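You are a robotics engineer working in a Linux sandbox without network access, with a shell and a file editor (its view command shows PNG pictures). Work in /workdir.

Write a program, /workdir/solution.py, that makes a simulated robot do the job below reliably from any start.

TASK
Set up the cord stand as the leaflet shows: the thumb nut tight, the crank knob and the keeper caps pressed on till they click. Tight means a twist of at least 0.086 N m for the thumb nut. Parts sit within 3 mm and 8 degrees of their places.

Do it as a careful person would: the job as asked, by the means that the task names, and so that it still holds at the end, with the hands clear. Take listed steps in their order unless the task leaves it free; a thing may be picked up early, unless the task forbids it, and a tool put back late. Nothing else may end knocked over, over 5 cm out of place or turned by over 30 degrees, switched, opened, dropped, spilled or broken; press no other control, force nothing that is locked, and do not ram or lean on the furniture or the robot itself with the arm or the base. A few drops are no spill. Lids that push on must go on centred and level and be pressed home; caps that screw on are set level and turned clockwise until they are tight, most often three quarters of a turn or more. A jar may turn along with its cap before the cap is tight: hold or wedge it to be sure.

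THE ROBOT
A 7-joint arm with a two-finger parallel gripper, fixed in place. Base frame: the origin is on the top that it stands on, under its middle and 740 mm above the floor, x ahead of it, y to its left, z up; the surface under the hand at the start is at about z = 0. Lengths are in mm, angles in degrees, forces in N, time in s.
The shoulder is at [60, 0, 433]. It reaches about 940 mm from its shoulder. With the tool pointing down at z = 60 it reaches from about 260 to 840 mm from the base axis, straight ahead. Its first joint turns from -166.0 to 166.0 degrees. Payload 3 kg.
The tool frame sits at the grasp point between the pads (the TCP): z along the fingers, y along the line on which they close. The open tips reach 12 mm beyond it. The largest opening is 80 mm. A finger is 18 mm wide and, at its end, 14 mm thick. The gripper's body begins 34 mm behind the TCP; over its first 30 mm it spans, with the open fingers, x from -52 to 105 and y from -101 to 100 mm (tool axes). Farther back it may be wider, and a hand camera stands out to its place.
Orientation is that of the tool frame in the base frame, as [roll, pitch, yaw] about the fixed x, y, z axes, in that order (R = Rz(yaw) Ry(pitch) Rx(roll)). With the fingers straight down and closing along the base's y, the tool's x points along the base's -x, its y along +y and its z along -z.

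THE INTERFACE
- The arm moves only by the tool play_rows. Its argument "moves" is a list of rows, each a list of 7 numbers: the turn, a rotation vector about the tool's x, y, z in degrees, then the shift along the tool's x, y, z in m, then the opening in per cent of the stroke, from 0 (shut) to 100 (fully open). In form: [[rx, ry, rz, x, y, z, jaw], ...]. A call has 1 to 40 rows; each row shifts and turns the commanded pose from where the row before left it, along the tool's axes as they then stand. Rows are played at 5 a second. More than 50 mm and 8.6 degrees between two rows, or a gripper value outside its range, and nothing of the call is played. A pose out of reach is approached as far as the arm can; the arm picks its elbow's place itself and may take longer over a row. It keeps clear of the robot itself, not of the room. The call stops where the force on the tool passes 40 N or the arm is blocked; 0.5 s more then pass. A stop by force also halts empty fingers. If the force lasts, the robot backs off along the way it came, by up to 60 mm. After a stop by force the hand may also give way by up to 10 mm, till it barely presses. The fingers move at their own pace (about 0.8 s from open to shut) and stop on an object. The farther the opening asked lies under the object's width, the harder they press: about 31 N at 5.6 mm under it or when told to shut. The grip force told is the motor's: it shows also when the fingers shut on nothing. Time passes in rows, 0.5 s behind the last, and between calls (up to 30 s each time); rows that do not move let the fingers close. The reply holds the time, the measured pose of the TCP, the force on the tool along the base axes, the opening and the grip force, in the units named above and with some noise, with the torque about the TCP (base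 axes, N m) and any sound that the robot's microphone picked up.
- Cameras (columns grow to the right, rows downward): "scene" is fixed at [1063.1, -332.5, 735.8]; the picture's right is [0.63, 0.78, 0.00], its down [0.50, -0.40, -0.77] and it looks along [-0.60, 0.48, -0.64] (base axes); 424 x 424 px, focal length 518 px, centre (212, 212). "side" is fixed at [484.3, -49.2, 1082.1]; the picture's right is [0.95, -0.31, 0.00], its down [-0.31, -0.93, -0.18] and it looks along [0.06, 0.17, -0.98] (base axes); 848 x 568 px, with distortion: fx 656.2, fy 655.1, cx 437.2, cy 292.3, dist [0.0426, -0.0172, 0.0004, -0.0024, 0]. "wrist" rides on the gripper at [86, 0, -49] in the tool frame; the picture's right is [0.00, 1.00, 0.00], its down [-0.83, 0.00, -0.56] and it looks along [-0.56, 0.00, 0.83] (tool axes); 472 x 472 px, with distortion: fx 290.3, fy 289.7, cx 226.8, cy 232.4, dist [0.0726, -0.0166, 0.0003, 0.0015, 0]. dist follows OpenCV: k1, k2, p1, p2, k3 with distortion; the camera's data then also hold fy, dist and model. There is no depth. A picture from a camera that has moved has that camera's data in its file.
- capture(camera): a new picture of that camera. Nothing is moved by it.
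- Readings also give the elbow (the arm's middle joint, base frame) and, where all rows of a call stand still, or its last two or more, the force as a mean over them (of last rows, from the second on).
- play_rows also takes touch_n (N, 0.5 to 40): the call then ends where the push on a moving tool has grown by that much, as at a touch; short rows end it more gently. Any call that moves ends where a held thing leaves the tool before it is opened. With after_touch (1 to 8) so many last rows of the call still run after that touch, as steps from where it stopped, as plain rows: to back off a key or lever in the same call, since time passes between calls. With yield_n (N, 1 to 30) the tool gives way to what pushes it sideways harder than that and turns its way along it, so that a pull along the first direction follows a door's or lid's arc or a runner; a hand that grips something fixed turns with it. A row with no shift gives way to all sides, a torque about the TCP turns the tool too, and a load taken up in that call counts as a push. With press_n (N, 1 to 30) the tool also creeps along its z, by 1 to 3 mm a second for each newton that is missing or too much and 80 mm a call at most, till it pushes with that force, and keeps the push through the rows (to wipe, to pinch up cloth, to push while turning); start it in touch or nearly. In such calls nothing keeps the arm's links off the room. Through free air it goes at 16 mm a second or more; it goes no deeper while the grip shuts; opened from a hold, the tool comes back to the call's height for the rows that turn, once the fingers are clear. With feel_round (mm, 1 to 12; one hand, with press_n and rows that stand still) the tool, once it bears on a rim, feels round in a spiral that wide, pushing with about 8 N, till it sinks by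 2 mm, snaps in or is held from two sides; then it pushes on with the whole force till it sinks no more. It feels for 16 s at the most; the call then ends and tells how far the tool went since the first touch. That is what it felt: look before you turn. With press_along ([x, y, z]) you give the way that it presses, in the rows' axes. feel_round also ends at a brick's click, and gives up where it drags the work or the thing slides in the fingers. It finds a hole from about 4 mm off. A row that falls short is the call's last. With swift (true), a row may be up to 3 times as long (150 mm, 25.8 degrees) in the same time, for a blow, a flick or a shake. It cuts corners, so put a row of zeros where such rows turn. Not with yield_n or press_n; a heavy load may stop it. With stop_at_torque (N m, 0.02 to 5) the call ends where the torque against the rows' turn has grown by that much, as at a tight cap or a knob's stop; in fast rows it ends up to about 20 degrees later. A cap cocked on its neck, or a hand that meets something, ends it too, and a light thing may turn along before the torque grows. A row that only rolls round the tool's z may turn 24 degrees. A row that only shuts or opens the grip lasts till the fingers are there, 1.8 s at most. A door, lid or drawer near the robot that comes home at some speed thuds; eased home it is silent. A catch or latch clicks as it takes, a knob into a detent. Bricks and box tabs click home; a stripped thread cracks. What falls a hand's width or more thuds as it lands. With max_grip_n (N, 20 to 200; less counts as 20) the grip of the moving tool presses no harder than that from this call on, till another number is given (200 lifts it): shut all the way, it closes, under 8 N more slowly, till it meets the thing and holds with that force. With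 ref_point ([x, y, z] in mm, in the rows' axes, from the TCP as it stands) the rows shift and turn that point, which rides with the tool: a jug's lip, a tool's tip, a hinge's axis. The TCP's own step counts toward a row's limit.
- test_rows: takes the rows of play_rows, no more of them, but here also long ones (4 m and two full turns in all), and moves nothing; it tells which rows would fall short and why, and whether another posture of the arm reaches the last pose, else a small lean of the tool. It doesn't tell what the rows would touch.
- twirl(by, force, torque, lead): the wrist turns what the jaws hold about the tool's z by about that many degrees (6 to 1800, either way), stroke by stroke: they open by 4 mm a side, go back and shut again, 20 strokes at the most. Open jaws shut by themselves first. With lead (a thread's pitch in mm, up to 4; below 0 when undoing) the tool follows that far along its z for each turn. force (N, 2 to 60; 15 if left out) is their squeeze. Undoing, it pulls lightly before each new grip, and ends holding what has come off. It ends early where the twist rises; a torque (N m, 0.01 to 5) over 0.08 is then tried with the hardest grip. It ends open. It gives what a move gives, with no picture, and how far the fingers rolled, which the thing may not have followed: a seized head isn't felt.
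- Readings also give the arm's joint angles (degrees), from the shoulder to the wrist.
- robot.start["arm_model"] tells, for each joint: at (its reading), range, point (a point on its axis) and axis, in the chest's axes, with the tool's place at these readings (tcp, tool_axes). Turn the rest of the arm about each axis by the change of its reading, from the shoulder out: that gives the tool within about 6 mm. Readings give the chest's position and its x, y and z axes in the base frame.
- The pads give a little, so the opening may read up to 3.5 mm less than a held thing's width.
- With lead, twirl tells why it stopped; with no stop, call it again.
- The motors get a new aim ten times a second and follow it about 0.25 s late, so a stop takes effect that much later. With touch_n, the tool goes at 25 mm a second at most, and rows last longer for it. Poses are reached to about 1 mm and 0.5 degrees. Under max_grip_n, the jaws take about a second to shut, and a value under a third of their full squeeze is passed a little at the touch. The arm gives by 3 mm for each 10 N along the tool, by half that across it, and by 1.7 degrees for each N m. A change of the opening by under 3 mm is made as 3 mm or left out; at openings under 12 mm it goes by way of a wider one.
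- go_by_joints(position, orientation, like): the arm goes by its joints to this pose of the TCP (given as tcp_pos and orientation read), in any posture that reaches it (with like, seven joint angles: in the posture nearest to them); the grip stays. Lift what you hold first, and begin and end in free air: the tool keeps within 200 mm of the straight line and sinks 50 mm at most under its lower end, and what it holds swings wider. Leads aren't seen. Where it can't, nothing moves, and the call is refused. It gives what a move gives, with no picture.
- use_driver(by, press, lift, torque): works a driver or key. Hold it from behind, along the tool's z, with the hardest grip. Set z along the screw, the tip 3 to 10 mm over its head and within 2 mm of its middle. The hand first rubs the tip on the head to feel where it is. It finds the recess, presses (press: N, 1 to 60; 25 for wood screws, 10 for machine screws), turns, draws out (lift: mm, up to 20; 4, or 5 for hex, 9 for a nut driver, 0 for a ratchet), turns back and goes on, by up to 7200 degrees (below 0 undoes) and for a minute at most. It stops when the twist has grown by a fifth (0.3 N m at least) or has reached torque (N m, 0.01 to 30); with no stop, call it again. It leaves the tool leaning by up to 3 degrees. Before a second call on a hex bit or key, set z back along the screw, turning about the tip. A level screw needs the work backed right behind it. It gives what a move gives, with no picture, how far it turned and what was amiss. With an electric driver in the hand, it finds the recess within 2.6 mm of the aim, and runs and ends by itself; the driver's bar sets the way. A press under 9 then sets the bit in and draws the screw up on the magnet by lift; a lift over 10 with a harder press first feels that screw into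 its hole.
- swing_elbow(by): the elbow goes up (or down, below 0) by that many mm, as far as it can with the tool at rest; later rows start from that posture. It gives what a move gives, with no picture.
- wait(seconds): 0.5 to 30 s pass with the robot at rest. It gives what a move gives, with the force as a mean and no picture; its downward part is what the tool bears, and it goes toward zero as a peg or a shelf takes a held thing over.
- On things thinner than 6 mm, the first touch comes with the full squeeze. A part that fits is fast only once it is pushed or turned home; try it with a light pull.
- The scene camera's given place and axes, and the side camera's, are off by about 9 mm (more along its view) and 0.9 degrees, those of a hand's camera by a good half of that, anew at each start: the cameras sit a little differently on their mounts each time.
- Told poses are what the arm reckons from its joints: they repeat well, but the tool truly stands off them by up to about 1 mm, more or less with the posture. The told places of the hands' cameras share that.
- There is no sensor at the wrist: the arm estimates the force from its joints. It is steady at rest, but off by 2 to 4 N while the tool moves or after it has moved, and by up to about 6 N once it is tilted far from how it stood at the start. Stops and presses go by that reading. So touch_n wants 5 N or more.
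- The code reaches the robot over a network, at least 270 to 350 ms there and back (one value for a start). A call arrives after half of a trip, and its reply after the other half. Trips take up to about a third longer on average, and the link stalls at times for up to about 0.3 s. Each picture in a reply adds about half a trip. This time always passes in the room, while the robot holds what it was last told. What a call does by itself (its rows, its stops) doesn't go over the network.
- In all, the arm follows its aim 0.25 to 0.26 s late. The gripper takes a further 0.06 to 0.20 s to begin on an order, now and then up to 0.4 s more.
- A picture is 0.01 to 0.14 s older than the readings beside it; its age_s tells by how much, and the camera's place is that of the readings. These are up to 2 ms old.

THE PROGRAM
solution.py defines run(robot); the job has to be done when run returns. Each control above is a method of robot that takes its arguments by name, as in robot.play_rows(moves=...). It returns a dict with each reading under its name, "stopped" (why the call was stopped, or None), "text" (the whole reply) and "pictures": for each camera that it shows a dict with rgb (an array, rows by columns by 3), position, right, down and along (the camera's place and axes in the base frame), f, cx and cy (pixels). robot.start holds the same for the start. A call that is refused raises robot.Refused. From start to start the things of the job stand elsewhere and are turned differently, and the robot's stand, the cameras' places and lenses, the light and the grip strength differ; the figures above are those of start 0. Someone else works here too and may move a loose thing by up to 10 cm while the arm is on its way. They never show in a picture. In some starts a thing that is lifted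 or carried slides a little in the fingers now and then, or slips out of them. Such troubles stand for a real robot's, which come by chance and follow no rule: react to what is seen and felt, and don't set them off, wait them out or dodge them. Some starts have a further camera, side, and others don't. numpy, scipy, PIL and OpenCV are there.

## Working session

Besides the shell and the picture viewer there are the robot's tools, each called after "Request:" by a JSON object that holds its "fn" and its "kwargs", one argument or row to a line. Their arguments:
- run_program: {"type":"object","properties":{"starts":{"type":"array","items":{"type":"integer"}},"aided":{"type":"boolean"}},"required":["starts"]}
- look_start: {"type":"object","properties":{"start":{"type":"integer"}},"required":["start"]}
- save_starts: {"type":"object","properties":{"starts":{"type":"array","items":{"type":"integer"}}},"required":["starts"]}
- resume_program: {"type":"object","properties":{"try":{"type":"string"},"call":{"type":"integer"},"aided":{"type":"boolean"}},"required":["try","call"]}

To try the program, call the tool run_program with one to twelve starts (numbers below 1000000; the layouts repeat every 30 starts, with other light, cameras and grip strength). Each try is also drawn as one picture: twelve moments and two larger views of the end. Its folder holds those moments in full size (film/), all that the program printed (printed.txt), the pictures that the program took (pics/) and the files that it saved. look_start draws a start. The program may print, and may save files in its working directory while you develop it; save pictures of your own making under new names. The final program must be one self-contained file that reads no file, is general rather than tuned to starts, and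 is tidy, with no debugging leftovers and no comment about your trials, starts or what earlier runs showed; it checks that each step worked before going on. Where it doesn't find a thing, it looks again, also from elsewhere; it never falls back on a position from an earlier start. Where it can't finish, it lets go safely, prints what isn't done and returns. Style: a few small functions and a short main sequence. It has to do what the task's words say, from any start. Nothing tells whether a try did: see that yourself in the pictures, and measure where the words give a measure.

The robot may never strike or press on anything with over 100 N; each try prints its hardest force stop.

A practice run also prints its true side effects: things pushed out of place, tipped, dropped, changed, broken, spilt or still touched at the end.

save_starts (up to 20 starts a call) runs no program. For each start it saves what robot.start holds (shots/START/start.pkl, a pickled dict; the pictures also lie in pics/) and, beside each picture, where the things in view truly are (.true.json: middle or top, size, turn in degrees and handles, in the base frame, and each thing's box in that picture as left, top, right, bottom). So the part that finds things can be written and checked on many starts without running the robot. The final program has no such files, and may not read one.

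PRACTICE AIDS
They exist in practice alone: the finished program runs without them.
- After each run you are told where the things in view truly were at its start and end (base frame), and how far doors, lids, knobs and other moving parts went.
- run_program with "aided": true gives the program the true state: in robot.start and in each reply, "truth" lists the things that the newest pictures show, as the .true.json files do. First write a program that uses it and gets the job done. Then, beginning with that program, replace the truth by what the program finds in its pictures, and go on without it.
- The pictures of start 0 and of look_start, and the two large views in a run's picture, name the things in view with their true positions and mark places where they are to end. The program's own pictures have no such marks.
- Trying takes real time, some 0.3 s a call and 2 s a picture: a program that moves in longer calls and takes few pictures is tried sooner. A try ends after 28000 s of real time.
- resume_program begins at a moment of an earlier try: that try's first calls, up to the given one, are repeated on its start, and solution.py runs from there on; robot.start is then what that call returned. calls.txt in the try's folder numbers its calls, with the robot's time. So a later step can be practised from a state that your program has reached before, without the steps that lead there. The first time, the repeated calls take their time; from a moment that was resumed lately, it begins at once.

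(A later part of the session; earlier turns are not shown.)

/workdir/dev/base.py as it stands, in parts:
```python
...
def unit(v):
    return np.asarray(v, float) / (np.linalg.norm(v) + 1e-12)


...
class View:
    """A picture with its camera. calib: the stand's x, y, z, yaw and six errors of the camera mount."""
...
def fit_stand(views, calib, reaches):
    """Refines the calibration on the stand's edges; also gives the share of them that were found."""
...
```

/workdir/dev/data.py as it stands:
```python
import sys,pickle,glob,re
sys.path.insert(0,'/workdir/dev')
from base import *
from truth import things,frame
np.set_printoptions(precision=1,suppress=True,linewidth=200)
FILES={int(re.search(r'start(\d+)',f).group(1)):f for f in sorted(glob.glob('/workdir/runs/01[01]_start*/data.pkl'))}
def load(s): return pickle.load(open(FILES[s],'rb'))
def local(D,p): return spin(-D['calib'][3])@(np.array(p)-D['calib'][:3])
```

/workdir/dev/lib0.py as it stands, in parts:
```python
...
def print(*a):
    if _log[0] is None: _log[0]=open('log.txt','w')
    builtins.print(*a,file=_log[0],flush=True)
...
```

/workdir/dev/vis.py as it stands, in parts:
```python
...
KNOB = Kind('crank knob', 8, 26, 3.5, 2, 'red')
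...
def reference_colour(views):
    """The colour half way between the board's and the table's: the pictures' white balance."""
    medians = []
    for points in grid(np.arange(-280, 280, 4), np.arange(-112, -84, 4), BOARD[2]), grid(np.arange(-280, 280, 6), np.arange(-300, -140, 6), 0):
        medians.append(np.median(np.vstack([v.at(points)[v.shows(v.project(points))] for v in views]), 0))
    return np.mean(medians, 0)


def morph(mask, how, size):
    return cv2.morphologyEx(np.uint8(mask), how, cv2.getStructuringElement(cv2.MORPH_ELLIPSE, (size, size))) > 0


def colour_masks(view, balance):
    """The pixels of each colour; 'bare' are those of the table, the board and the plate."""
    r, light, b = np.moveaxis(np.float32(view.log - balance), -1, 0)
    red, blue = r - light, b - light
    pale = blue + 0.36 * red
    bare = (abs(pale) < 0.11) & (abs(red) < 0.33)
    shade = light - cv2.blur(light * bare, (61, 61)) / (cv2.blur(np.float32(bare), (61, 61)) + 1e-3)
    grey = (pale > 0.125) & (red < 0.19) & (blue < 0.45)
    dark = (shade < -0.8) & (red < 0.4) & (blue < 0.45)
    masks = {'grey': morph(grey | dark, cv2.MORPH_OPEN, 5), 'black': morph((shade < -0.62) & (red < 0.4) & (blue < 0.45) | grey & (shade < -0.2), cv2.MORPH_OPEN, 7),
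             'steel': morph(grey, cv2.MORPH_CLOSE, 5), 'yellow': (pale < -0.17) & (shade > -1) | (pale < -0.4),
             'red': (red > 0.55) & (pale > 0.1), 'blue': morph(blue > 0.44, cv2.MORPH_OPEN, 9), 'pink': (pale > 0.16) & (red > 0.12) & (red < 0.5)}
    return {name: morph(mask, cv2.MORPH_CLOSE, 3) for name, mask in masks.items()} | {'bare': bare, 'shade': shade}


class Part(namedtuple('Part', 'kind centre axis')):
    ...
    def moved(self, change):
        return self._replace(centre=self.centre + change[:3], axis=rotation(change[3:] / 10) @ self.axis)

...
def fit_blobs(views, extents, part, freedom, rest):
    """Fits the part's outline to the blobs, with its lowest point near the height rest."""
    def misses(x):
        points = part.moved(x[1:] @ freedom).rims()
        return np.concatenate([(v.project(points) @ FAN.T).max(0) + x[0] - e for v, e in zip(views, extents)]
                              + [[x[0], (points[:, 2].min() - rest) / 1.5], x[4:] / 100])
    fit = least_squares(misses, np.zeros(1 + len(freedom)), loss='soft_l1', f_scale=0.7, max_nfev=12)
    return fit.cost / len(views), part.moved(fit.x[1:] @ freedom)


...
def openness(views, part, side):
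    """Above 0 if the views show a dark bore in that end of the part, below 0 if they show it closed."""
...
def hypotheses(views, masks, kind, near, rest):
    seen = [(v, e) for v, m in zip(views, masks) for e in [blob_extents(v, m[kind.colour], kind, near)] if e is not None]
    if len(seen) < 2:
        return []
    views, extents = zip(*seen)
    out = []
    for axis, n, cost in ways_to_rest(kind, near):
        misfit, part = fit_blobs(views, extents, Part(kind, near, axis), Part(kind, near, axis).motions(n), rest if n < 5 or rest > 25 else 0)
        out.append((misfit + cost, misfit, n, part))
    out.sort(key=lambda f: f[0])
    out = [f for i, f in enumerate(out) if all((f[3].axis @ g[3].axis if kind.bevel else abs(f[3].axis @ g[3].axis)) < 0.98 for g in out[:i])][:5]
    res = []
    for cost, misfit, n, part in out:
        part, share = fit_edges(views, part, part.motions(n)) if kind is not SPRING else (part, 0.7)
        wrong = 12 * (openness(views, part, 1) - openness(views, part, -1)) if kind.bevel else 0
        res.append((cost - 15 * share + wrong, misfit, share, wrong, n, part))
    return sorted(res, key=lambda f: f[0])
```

View /tmp/a.png

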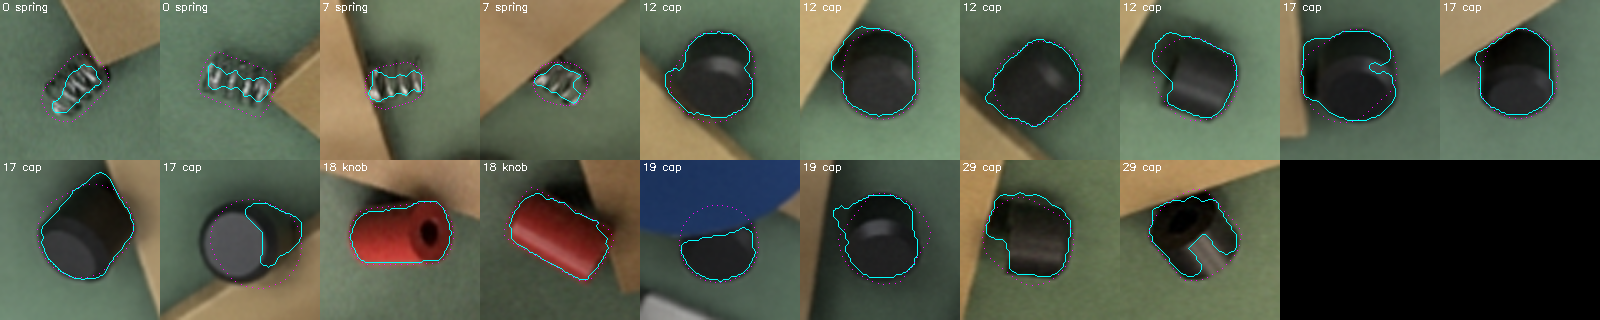

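```bash
cd /workdir/dev; python3 - <<'E'
s=open('vis.py').read()
s=s.replace("| grey & (shade < -0.2), cv2.MORPH_OPEN, 7)","| grey & (shade < 0.15), cv2.MORPH_OPEN, 7)")
s=s.replace("""    fit = least_squares(misses, np.zeros(1 + len(freedom)), loss='soft_l1', f_scale=0.7, max_nfev=12)
    return fit.cost / len(views), part.moved(fit.x[1:] @ freedom)""","""    fit = least_squares(misses, np.zeros(1 + len(freedom)), loss='soft_l1', f_scale=0.7, max_nfev=8)
    fit = least_squares(misses, fit.x, loss='arctan', f_scale=1.2, max_nfev=8)
    return fit.cost / len(views), part.moved(fit.x[1:] @ freedom)""")
s=s.replace("res.append((cost - 15 * share + wrong,","res.append((cost - 0.5 * misfit - 20 * share + wrong,")
s=s.replace("'steel': morph(grey, cv2.MORPH_CLOSE, 5)","'steel': morph(grey | morph(grey, cv2.MORPH_DILATE, 9) & (shade < -0.3) & (red < 0), cv2.MORPH_CLOSE, 5)")
open('vis.py','w').write(s)
E
time python3 t_fit.py cap,roller,knob,spring; cat > t1.py <<'E'
from data import *
from vis import *
np.set_printoptions(precision=2)
s=18
D=load(s); V=[View(p,D['calib']) for p in D['cal']+D['survey']]
D['calib'],_=fit_stand(V,D['calib']*[1,1,0,1,1,1,1,1,1,1],(4,2,1.5)); bal=reference_colour(V)
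for t,pics,tt in D['close']:
    if 'knob' in t['name']:
        c=local(D,t['centre']); W=[View(p,D['calib']) for p in pics]
        for f in hypotheses(W,[colour_masks(v,bal) for v in W],KNOB,c,0):
            p=f[5]; print(np.array(f[:5]),p.axis,[(round(unit(v.p-p.centre)@p.axis,2),round(openness([v],p,1),2),round(openness([v],p,-1),2)) for v in W])
        print(t['yaw']-D['calib'][3],[v.p for v in W])
E
python3 t1.py
```

```text
0 spring e [-0.3 -0.7  2. ] true 90: -8.1 m10 q0.70 w0.0 n4 t90 | -8.0 m8 q0.70 w0.0 n5 t64 | -7.4 m9 q0.70 w0.0 n5 t57
3 spring e [-0.3  1.1 -0.4] true 0: -5.8 m14 q0.70 w0.0 n4 t90 | -5.8 m16 q0.70 w0.0 n3 t0 | -2.9 m20 q0.70 w0.0 n4 t90
7 spring e [-1.   2.2  2.1] true 90: -8.1 m8 q0.70 w0.0 n5 t44 | -6.9 m12 q0.70 w0.0 n4 t90 | -6.9 m12 q0.70 w0.0 n4 t90
10 spring e [-0.4  0.9 -0.1] true 0: -8.6 m11 q0.70 w0.0 n3 t0 | -8.0 m10 q0.70 w0.0 n4 t90 | -6.7 m13 q0.70 w0.0 n4 t90
cap 41 mean [0.01, 0.07, -1.09, -0.0, 0.9, 4.57, 0.8] 
    sd [0.79, 0.78, 0.77, 0.02, 0.09, 3.14, 0.21] qmin 0.74 cmax 12.0
roller 14 mean [0.08, -0.13, -0.81, 0.0, 0.77, 5.23, 0.5] 
    sd [0.41, 0.77, 0.48, 0.0, 0.07, 3.4, 0.13] qmin 0.59 cmax 16.0
knob 14 mean [0.25, -0.12, -0.6, 0.06, 0.8, 3.03, 0.8] 
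    sd [0.66, 0.88, 0.53, 0.2, 0.1, 0.97, 0.2] qmin 0.63 cmax 5.0
spring 13 mean [-0.29, 0.38, -0.25, 3.36, 0.7, 8.18, 0.34] 
    sd [0.74, 1.05, 1.26, 27.87, 0.0, 2.7, 0.08] qmin 0.7 cmax 14.0
[-11.38   4.67   0.65  -2.63   5.  ] [-0.37 -0.79 -0.48] [(np.float64(-0.76), np.float32(0.0), np.float64(0.22)), (np.float64(-0.22), np.float32(0.0), np.float64(-0.0))]
[-9.06  7.01  0.76  0.65  5.  ] [0.42 0.78 0.47] [(np.float64(0.72), np.float64(0.05), np.float32(0.0)), (np.float64(0.17), np.float32(0.0), np.float32(0.0))]
[-7.84  8.05  0.65  0.05  4.  ] [-0.82 -0.57  0.  ] [(np.float64(-0.14), np.float32(0.0), np.float32(0.0)), (np.float64(0.47), np.float64(0.0), np.float32(0.0))]
[-4.98  5.81  0.51  0.26  5.  ] [-0.62 -0.73 -0.29] [(np.float64(-0.51), np.float32(0.0), np.float64(-0.02)), (np.float64(0.1), np.float32(0.0), np.float32(0.0))]
[-4.25  9.76  0.54  0.75  4.  ] [ 0.83  0.56 -0.  ] [(np.float64(0.13), np.float32(0.0), np.float32(0.0)), (np.float64(-0.49), np.float32(0.0), np.float64(-0.06))]
-83.1059764236096 [array([216.63,  -1.21, 146.59]), array([134.88, -96.15, 146.5 ])]
real	1m4.739s
user	1m10.828s
sys	0m0.257s
```

```bash
cd /workdir && ls && ls dev && cat dev/base.py
```

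```text
dev
pics
runs
shots
solution.py
start0
__pycache__
base.py
data.py
fit0.py
lib0.py
m1.py
m2.py
m3.py
mont.py
ortho.py
spy.py
t1.py
t_board.py
t_fit.py
t_sight.py
truth.py
vis.py
"""Sets up the cord stand in the order of its leaflet.

Lengths are in mm and angles in degrees. Once the stand is found, all places are in its frame:
the origin is on the table under its middle, x runs along the board, y toward the leaflet.
"""
from collections import namedtuple

import cv2
import numpy as np
from scipy.optimize import least_squares
from scipy.spatial.transform import Rotation

UP = np.array([0.0, 0.0, 1.0])
BOARD = (305, 120, 9)   # half length, half width, top
PLATE = (132, 75, 21)
SOCKETS = [(-40, 30), (-40, -30)]
STUD, AXLE, ROLLER_PIN = (2, 0, 3, 93), (80, 20, 4, 84), (80, -34, 3, 67)   # x, y, radius, top
SPINDLES = [(-98, 38, 4, 91), (-98, -38, 4, 91)]
TRAVEL_Z = 150


class Trouble(Exception):
    """A step did not go as planned."""


# ---------------------------------------------------------------- geometry

def unit(v):
    return np.asarray(v, float) / (np.linalg.norm(v) + 1e-12)


def heading(yaw):
    return np.array([np.cos(np.radians(yaw)), np.sin(np.radians(yaw)), 0.0])


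def azimuth(v):
    return np.degrees(np.arctan2(v[1], v[0]))


def wrap(angle, low=-180):
    return (angle - low) % 360 + low


def spin(yaw):
    return np.array([heading(yaw), heading(yaw + 90), UP]).T


def tilted(yaw, tilt):
    """The upright direction, tipped toward the heading yaw."""
    return heading(yaw) * np.sin(np.radians(tilt)) + UP * np.cos(np.radians(tilt))


class Pose(namedtuple('Pose', 'p yaw lean', defaults=[0])):
    """The fingers close across the heading yaw; the hand tips toward it by lean, camera behind."""

    @property
    def R(self):
        y, z = heading(self.yaw + 90), -tilted(self.yaw, self.lean)
        return np.array([np.cross(y, z), y, z]).T

    def back(self, distance):
        return self._replace(p=self.p + distance * tilted(self.yaw, self.lean))


# ---------------------------------------------------------------- pictures

class View:
    """A picture with its camera. calib: the stand's x, y, z, yaw and six errors of the camera mount."""

    def __init__(self, picture, calib):
        self.picture = picture
        self.log = np.log(cv2.GaussianBlur(picture['rgb'].astype(np.float32), (0, 0), 0.7) + 4)
        self.focal = np.array([picture['f'], picture.get('fy', picture['f'])])
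        self.middle = np.array([picture['cx'], picture['cy']])
        self.dist = np.array(picture.get('dist', np.zeros(5)), float)
        self.place(calib)

    def place(self, calib):
        told = np.array([self.picture[k] for k in ('right', 'down', 'along')], float).T
        turn = spin(-calib[3])
        self.R = turn @ told @ Rotation.from_rotvec(np.radians(calib[7:])).as_matrix()
        self.p = turn @ (self.picture['position'] + told @ calib[4:7] - calib[:3])
        return self

    def project(self, points):
        d = (points - self.p) @ self.R
        depth = np.maximum(d[..., 2], 1)
        x, y = d[..., 0] / depth, d[..., 1] / depth
        k1, k2, p1, p2, _ = self.dist
        r2 = np.minimum(x * x + y * y, 2.5)
        gain = 1 + k1 * r2 + k2 * r2 * r2
        bent = [x * gain + 2 * p1 * x * y + p2 * (r2 + 2 * x * x), y * gain + p1 * (r2 + 2 * y * y) + 2 * p2 * x * y]
        return np.stack(bent, -1) * self.focal + self.middle

    def hit(self, pixels, z):
        """Where the rays through the pixels meet the height z."""
        flat = (np.asarray(pixels, float) - self.middle) / self.focal
        xy = cv2.undistortPoints(flat.reshape(-1, 1, 2), np.eye(3), self.dist).reshape(-1, 2)
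        rays = np.c_[xy, np.ones(len(xy))] @ self.R.T
        return (self.p + rays * (z - self.p[2]) / np.minimum(rays[:, 2:], -0.01)).reshape(*flat.shape[:-1], 3)

    def shows(self, pixels, margin=4):
        """Whether the pixels lie in the picture and clear of the open fingers."""
        u, v = pixels[..., 0], pixels[..., 1]
        rows, cols = self.log.shape[:2]
        inside = (u > margin) & (u < cols - margin) & (v > margin) & (v < rows - margin)
        fingers = (v > 300 - margin) & (abs(u - 229) > 108 - margin) & ('dist' in self.picture)
        return inside & ~fingers

    def at(self, points, image=None):
        return sample(self.log if image is None else image, self.project(points))


def sample(image, pixels):
    q = np.atleast_2d(pixels[..., 0]).astype(np.float32), np.atleast_2d(pixels[..., 1]).astype(np.float32)
    values = cv2.remap(image, *q, cv2.INTER_LINEAR, borderMode=cv2.BORDER_REPLICATE)
    return values.reshape(pixels.shape[:-1] + image.shape[2:])


def grid(xs, ys, z):
    x, y = np.meshgrid(xs, ys)
    return np.dstack([x, y, np.full(x.shape, float(z))])


def line(a, b, n):
    """Edge samples, each a point and the edge's direction."""
    a, b = np.array(a, float), np.array(b, float)
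    return np.c_[a + (b - a) * (np.arange(n)[:, None] + 0.5) / n, np.tile(unit(b - a), (n, 1))]


def rectangle(x, y, hx, hy, z, n):
    corners = [(x - hx, y - hy, z), (x + hx, y - hy, z), (x + hx, y + hy, z), (x - hx, y + hy, z)]
    return [line(corners[i - 1], corners[i], n) for i in range(4)]


def circle(centre, axis, radius, n):
    a = unit(np.cross(axis, [0.31, 0.83, 0.46]))
    b, angles = np.cross(axis, a), np.arange(n)[:, None] * 2 * np.pi / n
    return np.hstack([centre + radius * (a * np.cos(angles) + b * np.sin(angles)), b * np.cos(angles) - a * np.sin(angles)])


def flanks(foot, top, radius, eye, n):
    """The two straight outlines of a cylinder, seen from eye."""
    axis = unit(np.subtract(top, foot))
    toward = eye - foot - axis * np.dot(eye - foot, axis)
    c = min(radius / np.linalg.norm(toward), 1)
    offsets = [radius * (unit(toward) * c + side * np.cross(axis, unit(toward)) * np.sqrt(1 - c * c)) for side in (1, -1)]
    return [line(foot + o, top + o, n) for o in offsets]


def snap(view, edges, reach, strength):
    """The strongest edge in the picture near each sample: its pixel, its normal, whether there is one."""
    at = view.project(edges[:, :3])
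    along = view.project(edges[:, :3] + 0.1 * edges[:, 3:]) - at
    along /= np.linalg.norm(along, axis=1)[:, None] + 1e-9
    normal = np.c_[-along[:, 1], along[:, 0]]
    steps = np.arange(-reach - 1, reach + 1.01, 0.5)
    across = at[:, None] + normal[:, None] * steps[:, None]
    profile = sum(sample(view.log, across + k * along[:, None]) for k in (-1.5, 0, 1.5)) / 3
    slope = strength(profile)
    best = np.argmax(slope[:, 1:-1], 1) + 1
    a, b, c = (slope[np.arange(len(best)), best + k] for k in (-1, 0, 1))
    shift = steps[best + 1] + 0.25 * (a - c) / np.minimum(a - 2 * b + c, -1e-6)
    return at + normal * shift[:, None], normal, (b >= a) & (b >= c) & (b > 0.05) & view.shows(at)


def any_edge(profile):
    """The strength of an edge, with changes of hue counting more than those of light."""
    colour = np.exp(profile)
    change = (colour[:, 2:] - colour[:, :-2]) / colour.mean(1, keepdims=True)
    grey = change.mean(2, keepdims=True)
    return np.linalg.norm(np.concatenate([grey, 2.5 * (change - grey)], 2), axis=2)


def wood_edge(profile):
    return abs((profile[:, 2:] - profile[:, :-2]) @ [1, -1, 0])


# ---------------------------------------------------------------- the stand

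def find_board(view):
    """The board's rough place in the base frame, as (match, x, y, yaw); the yaw may be half a turn off."""
    xs, ys = np.arange(-600, 1000, 6), np.arange(-1000, 1000, 6)
    pixels = view.project(grid(xs, ys, BOARD[2]))
    colour, seen = sample(view.log, pixels), view.shows(pixels)
    warmth = np.clip(colour[..., 0] - colour[..., 1], -0.3, 0.3) * seen
    best = (0, 0, 0, 0)
    for yaw in range(0, 180, 3):
        x, y, _ = np.moveaxis(abs(grid(*[np.arange(-390, 391, 6)] * 2, 0) @ spin(yaw)), -1, 0)
        wood = (x < BOARD[0]) & (y < BOARD[1]) & ~((x < PLATE[0]) & (y < PLATE[1]))
        green = (x < BOARD[0] + 35) & (y < BOARD[1] + 35) & ~wood
        match = cv2.filter2D(warmth, -1, np.float32(wood / wood.sum() - green / green.sum()), borderType=0)
        row, col = np.unravel_index(np.argmax(match), match.shape)
        best = max(best, (match[row, col], xs[col], ys[row], yaw))
    return best


def stand_edges(eye, fine):
    """The edges of the bare stand that show as outlines from eye."""
    edges = rectangle(0, 0, PLATE[0] - 0.2, PLATE[1] - 0.2, PLATE[2], 30) + rectangle(0, 0, *BOARD[:2], BOARD[2] - 1, 30)
    edges = [e for e in edges if np.cross(e[0, 3:], eye - e[0, :3])[2] > 10]
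    if fine:
        for x, y, radius, top in [STUD, AXLE, ROLLER_PIN] + SPINDLES:
            tip = np.array([x, y, top], float)
            edges += flanks(tip - 14 * UP, tip - 2 * UP, radius, eye, 8) + [circle(tip, UP, radius - 1, 10)]
        for x, y in SOCKETS:
            edges += rectangle(x, y, 9.85, 9.85, 37, 5) + rectangle(x, y, 4.35, 4.35, 37, 3)
    return np.vstack(edges)


def fit_stand(views, calib, reaches):
    """Refines the calibration on the stand's edges; also gives the share of them that were found."""
    spread = np.array([50, 50, 0.02, 5, 6, 6, 6, 0.6, 0.6, 0.6])
    for reach in reaches:
        edges = [stand_edges(v.place(calib).p, reach < 6) for v in views]
        found = [snap(v, e, reach, any_edge if reach < 6 else wood_edge) for v, e in zip(views, edges)]

        def misses(c):
            return np.concatenate([((v.place(c).project(e[:, :3]) - at) * normal).sum(1)[ok]
                                   for v, e, (at, normal, ok) in zip(views, edges, found)]
                                  + [(c - np.r_[calib[:2], 0, calib[3], np.zeros(6)]) / spread])
        fit = least_squares(misses, calib, loss='cauchy', f_scale=reach / 4, max_nfev=8)
        calib = fit.x
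    shown = sum(v.shows(v.place(calib).project(e[:, :3])).sum() for v, e in zip(views, edges))
    return calib, (abs(fit.fun) < 1).sum() / max(shown, 100)


def lettering(views):
    """How much more white lettering lies on the plate's front strip than on its back strip."""
    strip = grid(np.arange(-30, 50), np.arange(-66, -53), PLATE[2])
    return sum(np.sign(side[0]) * v.at(strip * side)[..., 0].std()
               for v in views for side in ([1, 1, 1], [-1, -1, 1]))


# ---------------------------------------------------------------- the arm

class Arm:
    """Moves the hand in the stand's frame and keeps track of the commanded pose."""

    def __init__(self, robot):
        self.robot, self.reply, self.opening = robot, robot.start, 80
        self.set_calib(np.zeros(10))

    def set_calib(self, calib):
        self.calib = np.array(calib, float)
        self.pivot = self.local([60, 0, 0])
        self.p, self.R = self.measured()

    def local(self, point):
        return spin(-self.calib[3]) @ (point - self.calib[:3])

    def measured(self):
        told = Rotation.from_euler('xyz', self.reply['orientation'], degrees=True).as_matrix()
        return self.local(self.reply['tcp_pos']), spin(-self.calib[3]) @ told

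    @property
    def pose(self):
        yaw = azimuth(self.R[:, 1]) - 90
        return Pose(self.p, yaw, np.degrees(np.arctan2(-self.R[:, 2] @ heading(yaw), -self.R[2, 2])))

    def polar(self, pose):
        """The pose as radius, bearing, height, yaw against the bearing, lean: much as the joints have it."""
        out = pose.p - self.pivot
        bearing = wrap(azimuth(out), -180 - self.calib[3])
        return np.array([np.hypot(*out[:2]), bearing, pose.p[2], wrap(pose.yaw - bearing, -135), pose.lean])

    def route(self, goal):
        """Poses that lead up to the travel height, round the robot and down along the fingers to the goal."""
        rise = [pose.back(max(TRAVEL_Z - pose.p[2], 0) / tilted(0, pose.lean)[2]) for pose in (self.pose, goal)]
        a, b = self.polar(rise[0]), self.polar(rise[1])
        steps = np.linspace(a, b, 2 + int(max(abs(b - a)[1] / 12, abs(b - a)[3] / 45)))
        return [Pose(self.pivot * [1, 1, 0] + r * heading(bearing) + z * UP, bearing + yaw, lean)
                for r, bearing, z, yaw, lean in steps] + [goal]

    def rows(self, poses, step, turn):
        rows, p, R = [], self.p, self.R
        for pose in poses:
            rotation = Rotation.from_matrix(R.T @ pose.R).as_rotvec()
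            n = int(np.ceil(max(np.linalg.norm(pose.p - p) / step, np.degrees(np.linalg.norm(rotation)) / turn, 1e-6)))
            for i in range(n):
                shift = (R @ Rotation.from_rotvec(rotation * i / n).as_matrix()).T @ (pose.p - p) / n
                rows.append([*np.degrees(rotation / n).tolist(), *(shift / 1000).tolist(), self.opening / 0.8])
            p, R = pose.p, pose.R
        return rows

    def can_reach(self, goal):
        reply = self.robot.test_rows(moves=self.rows(self.route(goal), 2000, 180))
        return not reply.get('would fall short')

    def move(self, *poses, step=45, **options):
        """Moves straight through the poses; tells whether it got to the last one."""
        rows = self.rows(poses, step, 8)
        for first in range(0, len(rows), 40):
            self.reply = self.robot.play_rows(moves=rows[first:first + 40], **options)
            if self.reply['stopped'] or 'out of reach' in self.reply['text'] or 'press_n' in options:
                self.p, self.R = self.measured()
                return False
        self.p, self.R = 0.75 * poses[-1].p + 0.25 * self.measured()[0], poses[-1].R
        return True

    def travel(self, goal):
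        if not self.move(*self.route(goal)):
            raise Trouble('the arm was stopped on its way')

    def grip(self, opening):
        self.opening = opening
        self.reply = self.robot.play_rows(moves=[[0, 0, 0, 0, 0, 0, opening / 0.8]])
        return self.reply['finger_gap']

    def look(self):
        return View(self.robot.capture(camera='wrist')['pictures']['wrist'], self.calib)

    def strain(self, pose):
        """A rough cost of a pose for the arm: too near, too far, wrist wound up or bent outward."""
        radius, bearing, _, yaw, _ = self.polar(pose.back(210))
        outward = -pose.lean * np.cos(np.radians(yaw))
        return (max(230 - radius, radius - 740, 0) / 8 + max(abs(yaw - 45) - 135, 0) / 3
                + max(outward - radius / 20, 0) / 2)


def viewpoint(target, yaw, lean, height):
    """The pose with the fingers at this height from which the wrist camera looks straight at the target."""
    R = Pose(target, yaw, lean).R
    eye, sight = R @ [86, 0, -49], R @ [-0.56, 0, 0.83]
    return Pose(target - eye + sight * (height + eye[2] - target[2]) / sight[2], yaw, lean)
```

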